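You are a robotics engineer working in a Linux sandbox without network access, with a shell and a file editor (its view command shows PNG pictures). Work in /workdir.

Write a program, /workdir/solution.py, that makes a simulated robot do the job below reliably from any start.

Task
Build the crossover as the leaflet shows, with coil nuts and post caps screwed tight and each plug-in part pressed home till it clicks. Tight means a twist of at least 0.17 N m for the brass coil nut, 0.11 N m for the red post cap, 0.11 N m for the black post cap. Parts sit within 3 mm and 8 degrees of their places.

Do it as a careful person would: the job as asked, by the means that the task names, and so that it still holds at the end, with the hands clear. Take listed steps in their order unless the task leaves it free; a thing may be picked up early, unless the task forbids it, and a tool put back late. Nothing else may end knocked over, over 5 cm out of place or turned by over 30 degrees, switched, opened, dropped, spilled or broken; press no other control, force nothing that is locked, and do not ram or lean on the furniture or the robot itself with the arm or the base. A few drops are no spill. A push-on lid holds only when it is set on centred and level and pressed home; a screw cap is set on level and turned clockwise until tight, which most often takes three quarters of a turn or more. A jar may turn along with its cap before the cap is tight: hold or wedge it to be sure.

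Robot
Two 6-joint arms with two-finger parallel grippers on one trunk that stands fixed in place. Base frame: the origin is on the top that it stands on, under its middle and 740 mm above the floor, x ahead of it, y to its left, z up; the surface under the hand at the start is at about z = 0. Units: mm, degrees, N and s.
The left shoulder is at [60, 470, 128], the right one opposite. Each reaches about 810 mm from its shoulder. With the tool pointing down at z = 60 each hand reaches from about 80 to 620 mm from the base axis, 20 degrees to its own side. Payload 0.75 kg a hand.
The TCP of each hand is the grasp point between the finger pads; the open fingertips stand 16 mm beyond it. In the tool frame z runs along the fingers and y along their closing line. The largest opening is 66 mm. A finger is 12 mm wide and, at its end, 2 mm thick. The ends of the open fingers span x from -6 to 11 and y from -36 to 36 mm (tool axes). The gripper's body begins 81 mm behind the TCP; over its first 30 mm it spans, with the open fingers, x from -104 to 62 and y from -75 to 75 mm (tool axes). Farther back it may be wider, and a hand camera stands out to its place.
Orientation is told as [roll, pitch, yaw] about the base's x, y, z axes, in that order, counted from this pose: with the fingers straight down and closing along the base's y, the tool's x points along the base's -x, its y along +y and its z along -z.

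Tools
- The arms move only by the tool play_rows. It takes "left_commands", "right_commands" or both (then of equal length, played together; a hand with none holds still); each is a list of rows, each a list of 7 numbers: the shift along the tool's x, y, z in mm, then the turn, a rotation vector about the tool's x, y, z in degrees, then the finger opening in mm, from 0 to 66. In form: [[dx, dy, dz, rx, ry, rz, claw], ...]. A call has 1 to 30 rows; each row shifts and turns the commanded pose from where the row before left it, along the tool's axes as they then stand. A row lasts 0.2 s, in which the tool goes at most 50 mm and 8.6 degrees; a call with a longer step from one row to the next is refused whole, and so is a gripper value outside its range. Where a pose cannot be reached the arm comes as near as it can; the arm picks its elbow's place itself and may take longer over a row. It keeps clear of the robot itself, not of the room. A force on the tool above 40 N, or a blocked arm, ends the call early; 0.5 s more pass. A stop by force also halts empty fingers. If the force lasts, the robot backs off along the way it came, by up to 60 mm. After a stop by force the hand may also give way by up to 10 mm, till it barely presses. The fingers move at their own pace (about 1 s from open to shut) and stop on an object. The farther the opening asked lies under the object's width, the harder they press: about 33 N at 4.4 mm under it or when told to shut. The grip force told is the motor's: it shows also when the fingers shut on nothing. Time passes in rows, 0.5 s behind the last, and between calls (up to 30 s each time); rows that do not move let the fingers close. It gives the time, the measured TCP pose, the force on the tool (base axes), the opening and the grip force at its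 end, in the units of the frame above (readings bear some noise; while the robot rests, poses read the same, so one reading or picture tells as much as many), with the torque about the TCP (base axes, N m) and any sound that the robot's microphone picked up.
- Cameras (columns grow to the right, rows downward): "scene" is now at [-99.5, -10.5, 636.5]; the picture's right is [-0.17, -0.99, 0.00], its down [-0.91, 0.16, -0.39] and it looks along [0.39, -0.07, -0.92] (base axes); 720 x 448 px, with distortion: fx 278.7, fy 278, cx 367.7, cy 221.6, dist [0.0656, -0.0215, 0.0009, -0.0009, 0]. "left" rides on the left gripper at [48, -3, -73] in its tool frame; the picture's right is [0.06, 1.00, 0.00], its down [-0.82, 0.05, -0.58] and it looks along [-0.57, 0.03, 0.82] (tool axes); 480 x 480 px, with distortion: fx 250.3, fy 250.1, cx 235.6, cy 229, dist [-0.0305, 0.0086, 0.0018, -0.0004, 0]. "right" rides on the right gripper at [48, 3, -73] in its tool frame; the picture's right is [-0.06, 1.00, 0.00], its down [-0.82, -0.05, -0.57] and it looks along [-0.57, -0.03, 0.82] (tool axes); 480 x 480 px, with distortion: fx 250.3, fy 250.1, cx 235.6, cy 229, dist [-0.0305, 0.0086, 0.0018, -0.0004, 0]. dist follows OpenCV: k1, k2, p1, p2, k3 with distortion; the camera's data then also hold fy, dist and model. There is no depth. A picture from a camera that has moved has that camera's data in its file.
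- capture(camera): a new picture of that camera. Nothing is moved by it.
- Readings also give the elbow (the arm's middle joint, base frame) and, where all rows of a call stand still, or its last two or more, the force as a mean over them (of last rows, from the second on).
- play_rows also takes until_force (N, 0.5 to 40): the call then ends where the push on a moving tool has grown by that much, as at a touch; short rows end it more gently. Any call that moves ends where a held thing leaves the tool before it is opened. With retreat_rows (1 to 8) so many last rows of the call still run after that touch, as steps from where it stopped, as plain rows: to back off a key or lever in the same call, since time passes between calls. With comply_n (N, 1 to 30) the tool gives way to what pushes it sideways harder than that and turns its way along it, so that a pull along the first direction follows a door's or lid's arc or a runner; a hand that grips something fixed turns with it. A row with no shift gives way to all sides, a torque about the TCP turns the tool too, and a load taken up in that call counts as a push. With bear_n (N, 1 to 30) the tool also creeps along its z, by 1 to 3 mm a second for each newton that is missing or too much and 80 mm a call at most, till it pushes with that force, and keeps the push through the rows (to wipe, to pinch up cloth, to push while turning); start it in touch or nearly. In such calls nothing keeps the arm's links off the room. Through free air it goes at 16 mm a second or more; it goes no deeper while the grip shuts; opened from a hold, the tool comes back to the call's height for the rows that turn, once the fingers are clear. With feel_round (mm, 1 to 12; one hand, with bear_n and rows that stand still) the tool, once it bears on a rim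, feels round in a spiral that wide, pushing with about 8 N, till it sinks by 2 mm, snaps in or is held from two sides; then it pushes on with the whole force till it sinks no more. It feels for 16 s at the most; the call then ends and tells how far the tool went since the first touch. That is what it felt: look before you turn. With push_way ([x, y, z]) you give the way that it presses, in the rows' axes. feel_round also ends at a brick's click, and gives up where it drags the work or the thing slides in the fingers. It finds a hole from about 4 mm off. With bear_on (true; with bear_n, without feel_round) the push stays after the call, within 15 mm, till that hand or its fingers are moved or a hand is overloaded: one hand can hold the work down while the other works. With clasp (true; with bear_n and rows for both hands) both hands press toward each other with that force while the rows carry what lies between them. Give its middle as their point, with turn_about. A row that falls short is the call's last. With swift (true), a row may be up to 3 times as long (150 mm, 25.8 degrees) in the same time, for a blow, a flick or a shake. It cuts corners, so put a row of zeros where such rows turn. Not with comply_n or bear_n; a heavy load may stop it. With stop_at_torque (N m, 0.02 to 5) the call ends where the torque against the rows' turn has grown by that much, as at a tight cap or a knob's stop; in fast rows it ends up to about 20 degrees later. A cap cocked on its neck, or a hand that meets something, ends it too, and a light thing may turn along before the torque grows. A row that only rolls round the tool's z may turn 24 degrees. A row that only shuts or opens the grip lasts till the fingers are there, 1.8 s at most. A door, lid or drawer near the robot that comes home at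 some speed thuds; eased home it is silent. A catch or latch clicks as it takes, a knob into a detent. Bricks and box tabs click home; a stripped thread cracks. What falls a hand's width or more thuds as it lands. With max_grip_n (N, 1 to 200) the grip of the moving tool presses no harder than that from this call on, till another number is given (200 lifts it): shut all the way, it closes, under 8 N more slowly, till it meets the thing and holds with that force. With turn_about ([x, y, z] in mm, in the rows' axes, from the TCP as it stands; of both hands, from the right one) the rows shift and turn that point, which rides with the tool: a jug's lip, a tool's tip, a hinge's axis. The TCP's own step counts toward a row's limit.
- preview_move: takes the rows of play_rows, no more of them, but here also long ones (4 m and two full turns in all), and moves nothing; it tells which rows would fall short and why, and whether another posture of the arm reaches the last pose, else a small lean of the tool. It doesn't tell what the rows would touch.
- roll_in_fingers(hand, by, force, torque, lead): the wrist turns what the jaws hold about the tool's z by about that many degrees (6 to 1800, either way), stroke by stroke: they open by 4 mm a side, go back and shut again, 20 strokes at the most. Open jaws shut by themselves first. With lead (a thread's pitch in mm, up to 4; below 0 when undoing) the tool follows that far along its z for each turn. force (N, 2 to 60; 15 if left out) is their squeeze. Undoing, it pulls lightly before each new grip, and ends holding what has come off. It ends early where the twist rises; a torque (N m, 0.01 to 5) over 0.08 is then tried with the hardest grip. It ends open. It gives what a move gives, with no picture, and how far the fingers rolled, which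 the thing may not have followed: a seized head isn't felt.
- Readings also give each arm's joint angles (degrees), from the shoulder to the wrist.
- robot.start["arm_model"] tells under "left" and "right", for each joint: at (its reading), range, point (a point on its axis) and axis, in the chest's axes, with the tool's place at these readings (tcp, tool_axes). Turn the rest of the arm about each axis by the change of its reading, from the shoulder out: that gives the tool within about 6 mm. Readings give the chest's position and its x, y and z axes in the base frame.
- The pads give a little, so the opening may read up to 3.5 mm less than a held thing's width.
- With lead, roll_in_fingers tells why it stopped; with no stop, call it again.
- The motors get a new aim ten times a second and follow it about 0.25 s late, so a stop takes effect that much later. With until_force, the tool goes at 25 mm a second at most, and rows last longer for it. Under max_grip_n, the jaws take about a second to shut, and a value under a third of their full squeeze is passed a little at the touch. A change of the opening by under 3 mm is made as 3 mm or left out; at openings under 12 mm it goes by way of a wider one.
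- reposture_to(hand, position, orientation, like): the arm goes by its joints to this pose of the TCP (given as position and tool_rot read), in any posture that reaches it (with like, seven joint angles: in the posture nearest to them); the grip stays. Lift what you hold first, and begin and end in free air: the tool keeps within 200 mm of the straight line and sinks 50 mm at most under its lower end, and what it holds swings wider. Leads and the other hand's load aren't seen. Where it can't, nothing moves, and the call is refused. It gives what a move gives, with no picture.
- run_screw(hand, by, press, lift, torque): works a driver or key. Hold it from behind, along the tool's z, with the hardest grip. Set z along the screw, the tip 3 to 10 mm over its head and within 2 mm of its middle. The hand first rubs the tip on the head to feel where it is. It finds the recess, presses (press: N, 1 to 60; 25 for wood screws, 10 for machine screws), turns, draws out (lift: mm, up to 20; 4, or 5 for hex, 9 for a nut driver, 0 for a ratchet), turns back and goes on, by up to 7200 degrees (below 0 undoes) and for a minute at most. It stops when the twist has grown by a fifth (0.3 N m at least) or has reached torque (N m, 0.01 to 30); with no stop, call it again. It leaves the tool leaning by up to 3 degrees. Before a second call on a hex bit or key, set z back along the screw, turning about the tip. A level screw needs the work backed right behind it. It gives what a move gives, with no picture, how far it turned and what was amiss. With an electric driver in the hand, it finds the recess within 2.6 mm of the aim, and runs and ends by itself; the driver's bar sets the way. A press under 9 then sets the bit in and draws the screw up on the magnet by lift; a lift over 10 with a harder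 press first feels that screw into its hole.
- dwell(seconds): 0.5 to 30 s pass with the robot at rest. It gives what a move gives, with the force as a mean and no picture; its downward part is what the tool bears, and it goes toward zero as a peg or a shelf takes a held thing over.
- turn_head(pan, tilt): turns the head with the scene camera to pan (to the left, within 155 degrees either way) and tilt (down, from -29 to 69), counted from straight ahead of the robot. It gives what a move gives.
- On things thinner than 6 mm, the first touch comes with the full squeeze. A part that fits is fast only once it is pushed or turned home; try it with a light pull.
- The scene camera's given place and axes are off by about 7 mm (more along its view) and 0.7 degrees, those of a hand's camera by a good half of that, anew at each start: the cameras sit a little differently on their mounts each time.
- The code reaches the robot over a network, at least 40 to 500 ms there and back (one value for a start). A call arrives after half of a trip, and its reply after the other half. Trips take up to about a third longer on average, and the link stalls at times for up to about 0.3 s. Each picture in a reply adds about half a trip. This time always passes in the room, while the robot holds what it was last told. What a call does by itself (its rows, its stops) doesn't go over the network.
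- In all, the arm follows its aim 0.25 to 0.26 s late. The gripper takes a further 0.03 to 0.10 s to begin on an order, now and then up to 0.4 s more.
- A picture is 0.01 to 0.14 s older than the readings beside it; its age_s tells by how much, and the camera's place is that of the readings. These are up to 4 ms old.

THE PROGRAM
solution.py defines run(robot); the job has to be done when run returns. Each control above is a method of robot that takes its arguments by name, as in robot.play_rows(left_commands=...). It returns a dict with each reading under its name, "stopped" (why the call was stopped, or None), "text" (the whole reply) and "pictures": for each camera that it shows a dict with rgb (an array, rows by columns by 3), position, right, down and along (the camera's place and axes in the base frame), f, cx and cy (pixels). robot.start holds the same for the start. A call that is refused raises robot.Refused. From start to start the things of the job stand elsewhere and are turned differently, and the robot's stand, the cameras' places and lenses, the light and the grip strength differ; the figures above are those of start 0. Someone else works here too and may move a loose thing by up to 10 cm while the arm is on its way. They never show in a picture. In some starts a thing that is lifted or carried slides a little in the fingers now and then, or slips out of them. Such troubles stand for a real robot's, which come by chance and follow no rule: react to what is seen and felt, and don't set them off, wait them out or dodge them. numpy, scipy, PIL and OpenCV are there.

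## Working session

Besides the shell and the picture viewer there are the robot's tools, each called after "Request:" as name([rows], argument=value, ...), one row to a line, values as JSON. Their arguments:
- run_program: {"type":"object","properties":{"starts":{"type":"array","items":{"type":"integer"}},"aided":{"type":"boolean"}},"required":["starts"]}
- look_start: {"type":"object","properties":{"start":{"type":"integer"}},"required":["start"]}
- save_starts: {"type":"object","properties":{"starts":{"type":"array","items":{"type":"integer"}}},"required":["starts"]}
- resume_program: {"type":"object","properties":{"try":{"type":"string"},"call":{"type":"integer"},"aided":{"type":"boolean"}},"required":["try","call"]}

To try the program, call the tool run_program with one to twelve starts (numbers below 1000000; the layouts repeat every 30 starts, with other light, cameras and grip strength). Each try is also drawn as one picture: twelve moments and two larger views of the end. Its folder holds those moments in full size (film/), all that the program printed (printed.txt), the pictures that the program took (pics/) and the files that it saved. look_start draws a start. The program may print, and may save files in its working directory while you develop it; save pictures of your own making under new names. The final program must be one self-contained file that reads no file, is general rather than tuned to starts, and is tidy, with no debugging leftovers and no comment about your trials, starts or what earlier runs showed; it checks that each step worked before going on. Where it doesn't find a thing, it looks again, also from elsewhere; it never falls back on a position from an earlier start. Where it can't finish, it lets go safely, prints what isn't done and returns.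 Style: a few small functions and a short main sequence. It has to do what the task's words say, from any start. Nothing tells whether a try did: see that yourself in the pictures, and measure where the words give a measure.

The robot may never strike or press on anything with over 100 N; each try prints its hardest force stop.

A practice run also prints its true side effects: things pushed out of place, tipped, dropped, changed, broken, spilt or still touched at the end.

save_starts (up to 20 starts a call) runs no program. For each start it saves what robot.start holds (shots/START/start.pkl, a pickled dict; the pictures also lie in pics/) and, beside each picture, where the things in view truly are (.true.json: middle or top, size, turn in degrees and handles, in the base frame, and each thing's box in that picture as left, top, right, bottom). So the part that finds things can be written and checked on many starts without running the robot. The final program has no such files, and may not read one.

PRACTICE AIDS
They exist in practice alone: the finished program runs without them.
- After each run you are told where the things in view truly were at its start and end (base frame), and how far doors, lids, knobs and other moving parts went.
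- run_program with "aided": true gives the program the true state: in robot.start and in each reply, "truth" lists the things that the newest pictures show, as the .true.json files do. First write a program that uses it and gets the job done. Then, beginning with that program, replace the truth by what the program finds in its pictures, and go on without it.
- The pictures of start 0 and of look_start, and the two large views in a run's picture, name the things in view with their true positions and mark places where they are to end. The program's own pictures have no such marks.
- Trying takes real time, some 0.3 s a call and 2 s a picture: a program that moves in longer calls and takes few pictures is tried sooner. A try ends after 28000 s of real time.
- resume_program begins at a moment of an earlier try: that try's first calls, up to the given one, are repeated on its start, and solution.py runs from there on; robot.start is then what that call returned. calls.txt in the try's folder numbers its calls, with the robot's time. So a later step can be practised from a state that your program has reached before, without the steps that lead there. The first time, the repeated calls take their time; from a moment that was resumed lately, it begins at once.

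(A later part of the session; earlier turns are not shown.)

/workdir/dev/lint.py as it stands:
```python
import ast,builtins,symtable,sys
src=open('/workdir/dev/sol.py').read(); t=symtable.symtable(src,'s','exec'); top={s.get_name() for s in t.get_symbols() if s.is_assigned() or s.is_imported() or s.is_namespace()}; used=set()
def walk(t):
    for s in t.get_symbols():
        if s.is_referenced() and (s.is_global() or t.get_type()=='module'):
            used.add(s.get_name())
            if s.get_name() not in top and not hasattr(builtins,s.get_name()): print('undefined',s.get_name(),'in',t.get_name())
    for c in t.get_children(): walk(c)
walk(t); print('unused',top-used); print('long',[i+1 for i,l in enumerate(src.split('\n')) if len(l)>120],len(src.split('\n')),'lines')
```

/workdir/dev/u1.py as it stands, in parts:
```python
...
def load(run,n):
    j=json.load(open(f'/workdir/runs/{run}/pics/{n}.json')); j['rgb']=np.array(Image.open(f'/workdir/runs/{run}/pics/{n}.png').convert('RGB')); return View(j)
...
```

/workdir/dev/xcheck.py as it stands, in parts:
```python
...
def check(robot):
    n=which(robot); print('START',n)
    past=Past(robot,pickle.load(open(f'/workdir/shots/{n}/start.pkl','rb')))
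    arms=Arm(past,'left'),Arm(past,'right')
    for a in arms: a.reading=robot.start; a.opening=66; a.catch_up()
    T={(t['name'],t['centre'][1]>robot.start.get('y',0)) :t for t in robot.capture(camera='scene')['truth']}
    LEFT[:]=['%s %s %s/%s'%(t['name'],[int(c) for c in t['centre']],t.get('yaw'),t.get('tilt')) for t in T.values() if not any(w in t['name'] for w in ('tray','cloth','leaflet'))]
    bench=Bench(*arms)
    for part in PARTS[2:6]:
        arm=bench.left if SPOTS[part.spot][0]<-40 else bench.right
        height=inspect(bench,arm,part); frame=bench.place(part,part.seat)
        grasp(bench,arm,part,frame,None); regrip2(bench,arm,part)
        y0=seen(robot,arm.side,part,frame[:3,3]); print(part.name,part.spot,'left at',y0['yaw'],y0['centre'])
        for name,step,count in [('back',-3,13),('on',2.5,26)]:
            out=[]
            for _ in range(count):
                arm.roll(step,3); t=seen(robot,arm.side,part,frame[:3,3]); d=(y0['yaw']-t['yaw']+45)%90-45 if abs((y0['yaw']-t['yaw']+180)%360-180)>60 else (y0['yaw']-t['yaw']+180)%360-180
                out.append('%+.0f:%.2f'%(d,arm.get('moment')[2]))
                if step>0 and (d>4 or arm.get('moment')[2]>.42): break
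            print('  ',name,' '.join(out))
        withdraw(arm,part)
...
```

View /tmp/ends.png

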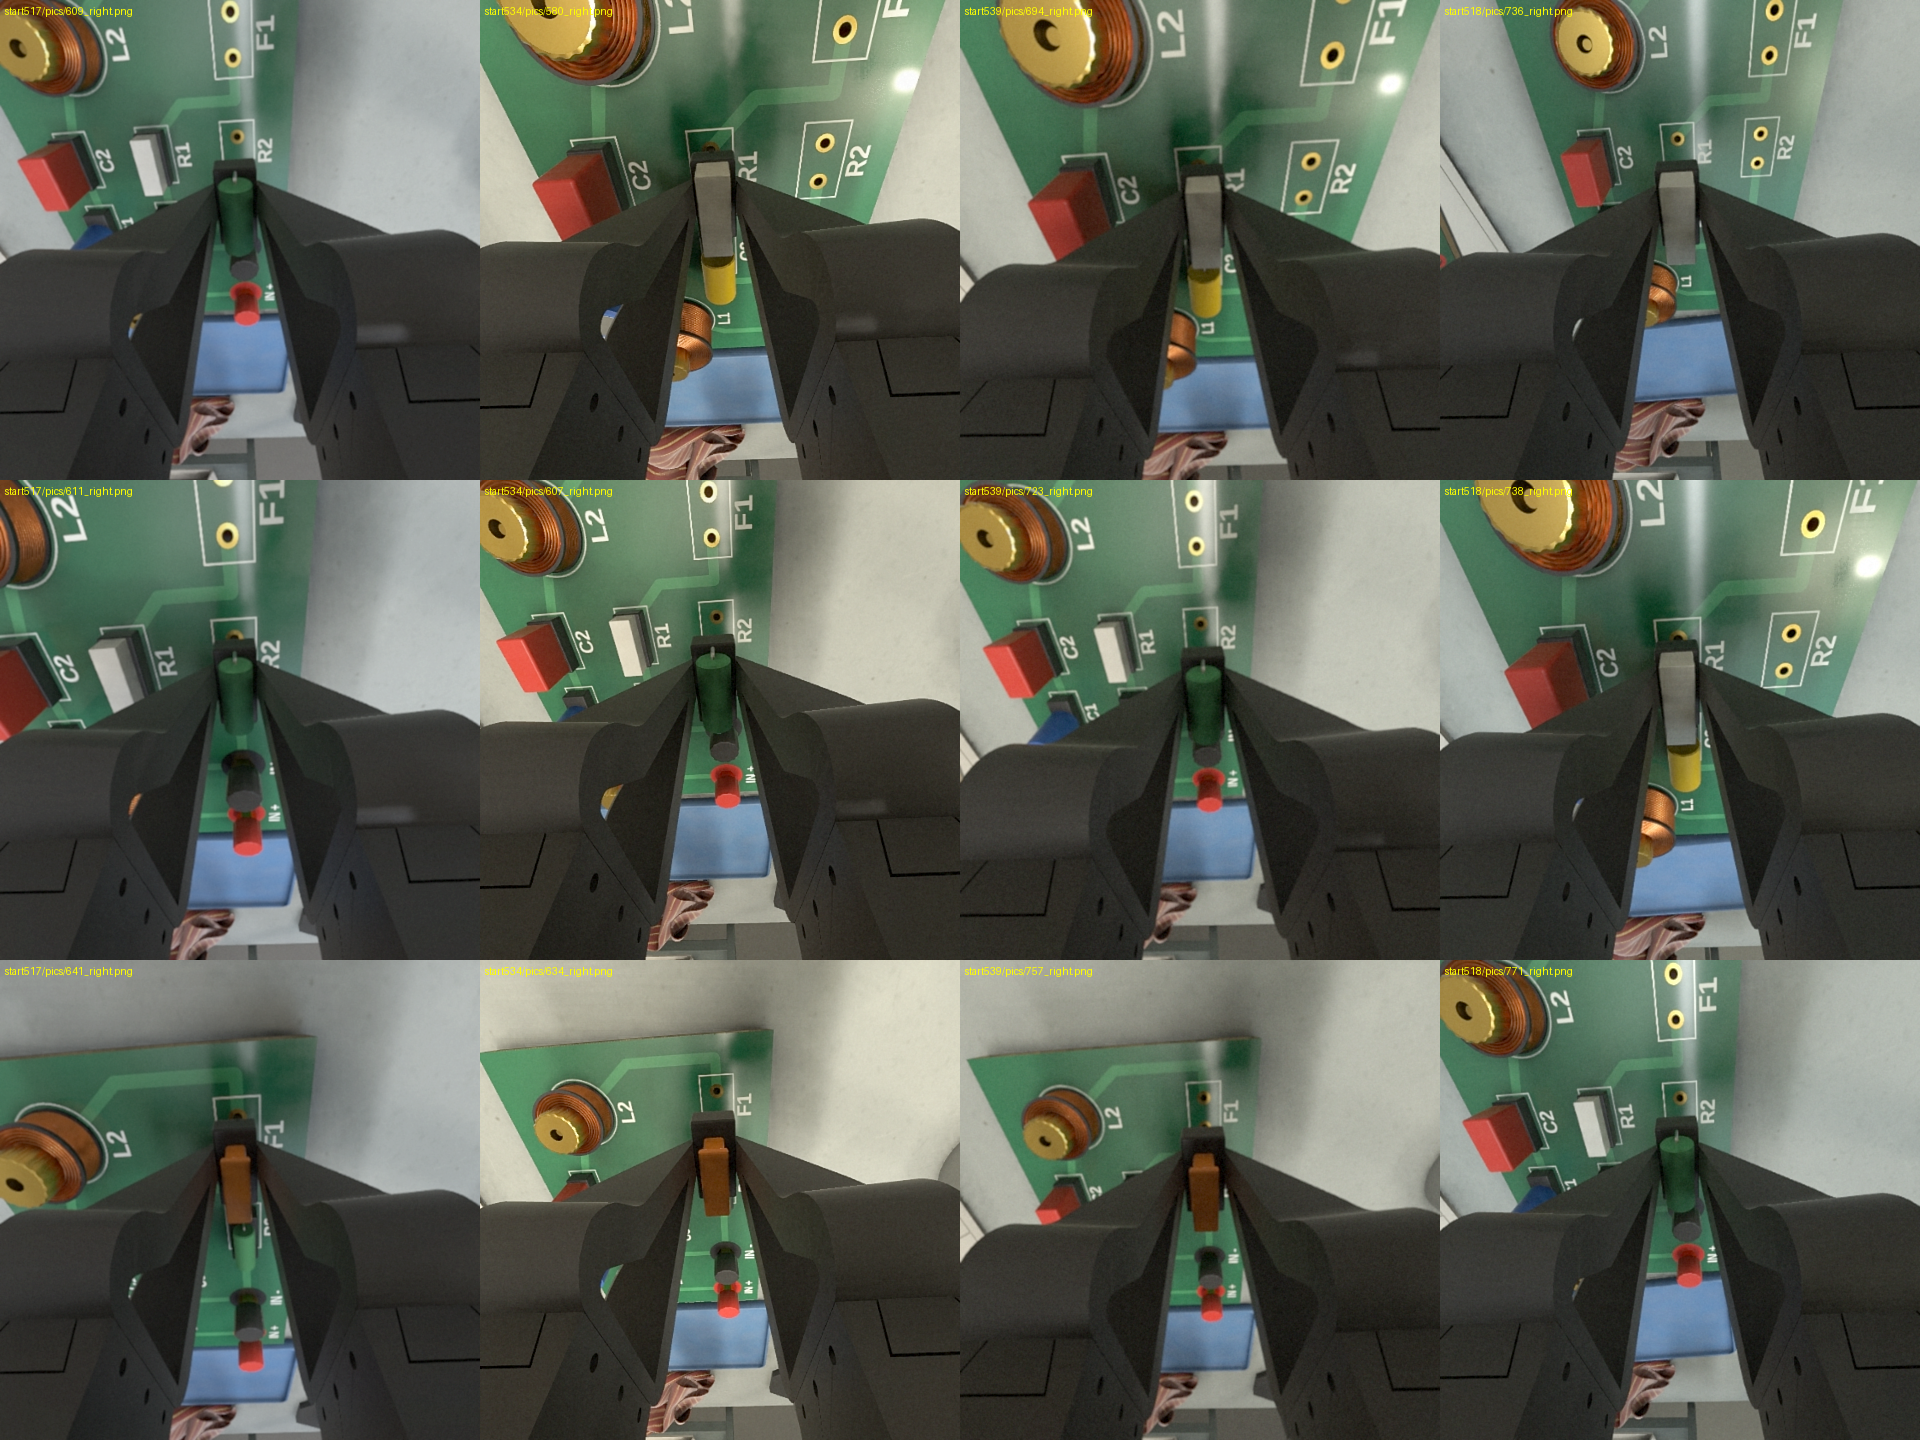

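```bash
cd /workdir; python3 - <<'E'
import glob, json
P=sorted(glob.glob('runs/055_start518/pics/*.png'),key=lambda p:int(p.split('/')[-1].split('_')[0]))[3:]
C=[l.split() for l in open('runs/055_start518/calls.txt') if 'capture' in l]
print(len(P),len(C))
last=None
for p,c in zip(P,C):
    pos=json.load(open(p[:-3]+'json'))['position']; key=(p[-9:],round(pos[1]/80))
    if key!=last and 300<float(c[1])<1000: print(c[0],c[1],p[23:],pos)
    last=key
E
```

```text
178 178
185 360.9 220_left.png [284.9, 241.2, 217.5]
187 364.6 222_left.png [285.0, 197.2, 149.8]
202 389.8 238_right.png [302.0, -73.8, 246.9]
205 397.9 242_left.png [286.2, 244.6, 214.4]
211 407.4 248_left.png [287.3, 323.8, 217.1]
213 411.0 250_left.png [286.2, 162.0, 214.7]
215 414.4 252_left.png [288.3, 41.9, 216.7]
221 423.9 259_left.png [287.3, 122.5, 217.3]
223 427.5 261_left.png [280.4, -21.1, 212.4]
226 435.9 264_right.png [290.2, -93.6, 212.8]
232 445.4 271_right.png [287.8, -175.6, 219.5]
234 449.0 273_right.png [289.9, -14.3, 216.1]
236 453.3 275_right.png [287.5, -296.1, 217.9]
242 462.7 281_right.png [287.6, -376.2, 217.6]
244 466.3 284_right.png [290.5, -215.0, 215.8]
247 477.5 287_left.png [364.1, 293.6, 164.9]
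249 481.8 289_left.png [263.2, 268.7, 168.7]
251 485.8 291_left.png [234.5, 169.8, 167.7]
261 511.6 302_left.png [276.4, 17.9, 164.6]
276 542.3 318_right.png [279.9, 18.8, 163.4]
297 575.0 340_right.png [301.2, -72.5, 244.2]
302 585.8 346_left.png [287.3, 245.5, 214.2]
308 595.2 352_left.png [285.7, 324.8, 216.7]
310 598.8 354_left.png [288.0, 164.5, 214.1]
312 602.1 356_left.png [287.6, 42.0, 217.0]
318 611.8 362_left.png [286.1, 123.5, 217.1]
320 615.3 365_left.png [282.2, -25.6, 212.2]
323 624.0 368_right.png [288.7, -93.1, 212.3]
329 633.8 374_right.png [287.7, -173.2, 219.4]
331 637.4 376_right.png [288.3, -14.1, 214.1]
333 641.7 378_right.png [288.4, -295.4, 219.2]
339 651.2 385_right.png [287.0, -374.5, 218.3]
341 654.8 387_right.png [289.5, -214.4, 216.4]
344 666.9 390_left.png [374.5, 119.7, 160.7]
346 671.0 392_left.png [270.0, 121.4, 168.3]
348 675.0 394_left.png [217.9, 31.0, 168.9]
350 688.8 397_left.png [311.5, 77.3, 163.9]
365 714.3 412_left.png [287.2, 23.0, 157.9]
379 742.7 427_right.png [280.9, 19.5, 165.3]
390 760.9 438_right.png [326.0, -114.5, 164.9]
494 956.6 547_left.png [286.3, 242.8, 215.6]
496 960.4 549_left.png [225.3, 189.4, 152.3]
505 974.3 558_left.png [234.5, 77.4, 166.1]
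515 993.9 568_left.png [294.7, 30.9, 126.5]
```

Request:
save_starts(starts=[518])

```text
shots/518: start.pkl, pics/000_scene.true.json, pics/000_right.true.json, pics/000_left.true.json
```

```bash
cd /workdir/dev; (cat src/*.py; echo "RUN='055'"; sed 's/n=which(robot)/n=518/; s/PARTS\[2:6\]/PARTS[3:4]/' xcheck.py) > ../solution.py; python3 -c "import ast;ast.parse(open('/workdir/solution.py').read());print('ok')"
```

```text
ok
```

Request:
resume_program(try="055_start518", call=494, aided=true)

```text
start 518: the program ran to its end; ended at 1093 s after 98 calls; force stops 0; side effects: none; picture: runs/057_start518/film.png
truly, at the start (base frame, mm): large coil middle [396.0, 289.0, 18.0], turned -83.0 degrees; small coil middle [407.0, 201.0, 15.0], turned -83.0 degrees; brass coil nut middle [325.0, 278.0, 12.0], turned -83.0 degrees; brass coil nut middle [335.0, 199.0, 12.0], turned -83.0 degrees; blue plug-in capacitor middle [398.0, -324.0, 37.0], turned -84.0 degrees; red capacitor middle [275.0, -337.0, 32.0], turned -84.0 degrees; yellow capacitor middle [336.0, -330.0, 27.0], turned -84.0 degrees; white resistor middle [389.0, -244.0, 25.0], turned -84.0 degrees; green resistor middle [266.0, -258.0, 24.0], turned -84.0 degrees; orange fuse middle [327.0, -251.0, 27.0], turned -84.0 degrees; red post cap middle [275.0, 192.0, 15.0], turned -83.0 degrees; black post cap middle [265.0, 271.0, 15.0], turned -83.0 degrees; crossover board middle [340.0, -25.0, 29.0], turned -90.0 degrees; grey parts tray middle [332.0, -291.0, 10.0], turned -84.0 degrees; blue parts tray middle [342.0, 240.0, 7.0], turned -83.0 degrees; crossover leaflet middle [604.0, -35.0, 133.0], turned -87.0 degrees
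truly, at the end (base frame, mm): large coil middle [374.0, 64.0, 35.0], turned -83.0 degrees; small coil middle [374.0, -116.0, 32.0], turned -82.0 degrees; brass coil nut middle [374.0, 63.0, 54.0], turned -95.0 degrees; brass coil nut middle [374.0, -115.0, 48.0], turned -23.0 degrees; blue plug-in capacitor middle [398.0, -324.0, 37.0], turned -84.0 degrees; red capacitor middle [275.0, -337.0, 32.0], turned -84.0 degrees; yellow capacitor middle [336.0, -330.0, 27.0], turned -84.0 degrees; white resistor middle [389.0, -244.0, 25.0], turned -84.0 degrees; orange fuse middle [327.0, -251.0, 27.0], turned -84.0 degrees; red post cap middle [275.0, 192.0, 15.0], turned -83.0 degrees; black post cap middle [265.0, 271.0, 15.0], turned -83.0 degrees; crossover board middle [338.0, -25.0, 29.0], turned -90.0 degrees; blue parts tray middle [342.0, 240.0, 7.0], turned -83.0 degrees; grey parts tray middle [332.0, -291.0, 10.0], turned -84.0 degrees; crossover leaflet middle [604.0, -35.0, 133.0], turned -87.0 degrees; red grille cloth middle [436.0, 457.0, 21.0], its own corners [[453.0, 546.0, 1.0], [517.0, 449.0, 1.0], [337.0, 403.0, 1.0], [368.0, 451.0, 37.0]], 23% lying open
START 518
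  cal 0.65
  cal 0.43
brass coil nut L2 left at -17.0 [374.0, -115.0, 48.0]
   back +0:-0.22 +0:-0.19 +0:-0.17 +0:-0.08 +0:-0.05 -1:-0.15 -1:-0.26 -3:-0.22 -6:-0.20 -9:-0.16 -12:-0.15 -15:-0.09 -19:-0.07
   on -17:0.09 -15:0.12 -12:0.18 -10:0.18 -8:0.20 -6:0.23 -4:0.27 -2:0.28 -1:0.29 +1:0.33 +3:0.36 +4:0.41 +6:0.47
AS LEFT: large coil [374, 64, 35] -83.0/0; brass coil nut [374, 63, 54] -95.0/0; blue plug-in capacitor [398, -324, 37] -84.0/0; red capacitor [275, -337, 32] -84.0/0; yellow capacitor [336, -330, 27] -84.0/0; white resistor [389, -244, 25] -84.0/0; green resistor [266, -258, 24] -84.0/0; orange fuse [327, -251, 27] -84.0/0; red post cap [275, 192, 15] -83.0/0; black post cap [265, 271, 15] -83.0/0; crossover board [338, -25, 29] -90.0/0
```

```bash
cd /workdir; cp dev/final_v10.py solution.py; cmp solution.py runs/055_start518/solution.py && echo "restored, same as the tried program"; cat runs/056_start518/printed.txt
```

```text
restored, same as the tried program
cat: runs/056_start518/printed.txt: No such file or directory
```

```bash
cd /workdir; cmp solution.py dev/final_v10.py && for d in runs/055_start*; do cmp -s solution.py $d/solution.py || echo differs $d; done; grep -nE "open\(|pickle|truth|imwrite|\.save\(|print\(" solution.py; (cd dev; python3 lint.py); cat runs/055_start*/printed.txt | sort | uniq -c
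```

```text
203:def board_print():
218:PRINT = board_print()
1310:            print(f"A step went wrong: {trouble}.")
1320:        print(f"A step went wrong: {trouble}.")
1330:        print("The crossover is built.")
1332:        print(f"Stopped: {trouble}. Not done: " + ", ".join(f"{part.name} on {part.spot}" for part in todo))
unused {'run'}
long [] 1335 lines
      1 A step went wrong: stopped in row 6 (left hand): the held thing left the tool; the commanded pose is now the measured one.
      1 A step went wrong: stopped in row 7 (right hand): the held thing left the tool; the commanded pose is now the measured one.
      1 A step went wrong: the black post cap is no longer where it was.
     12 The crossover is built.
```

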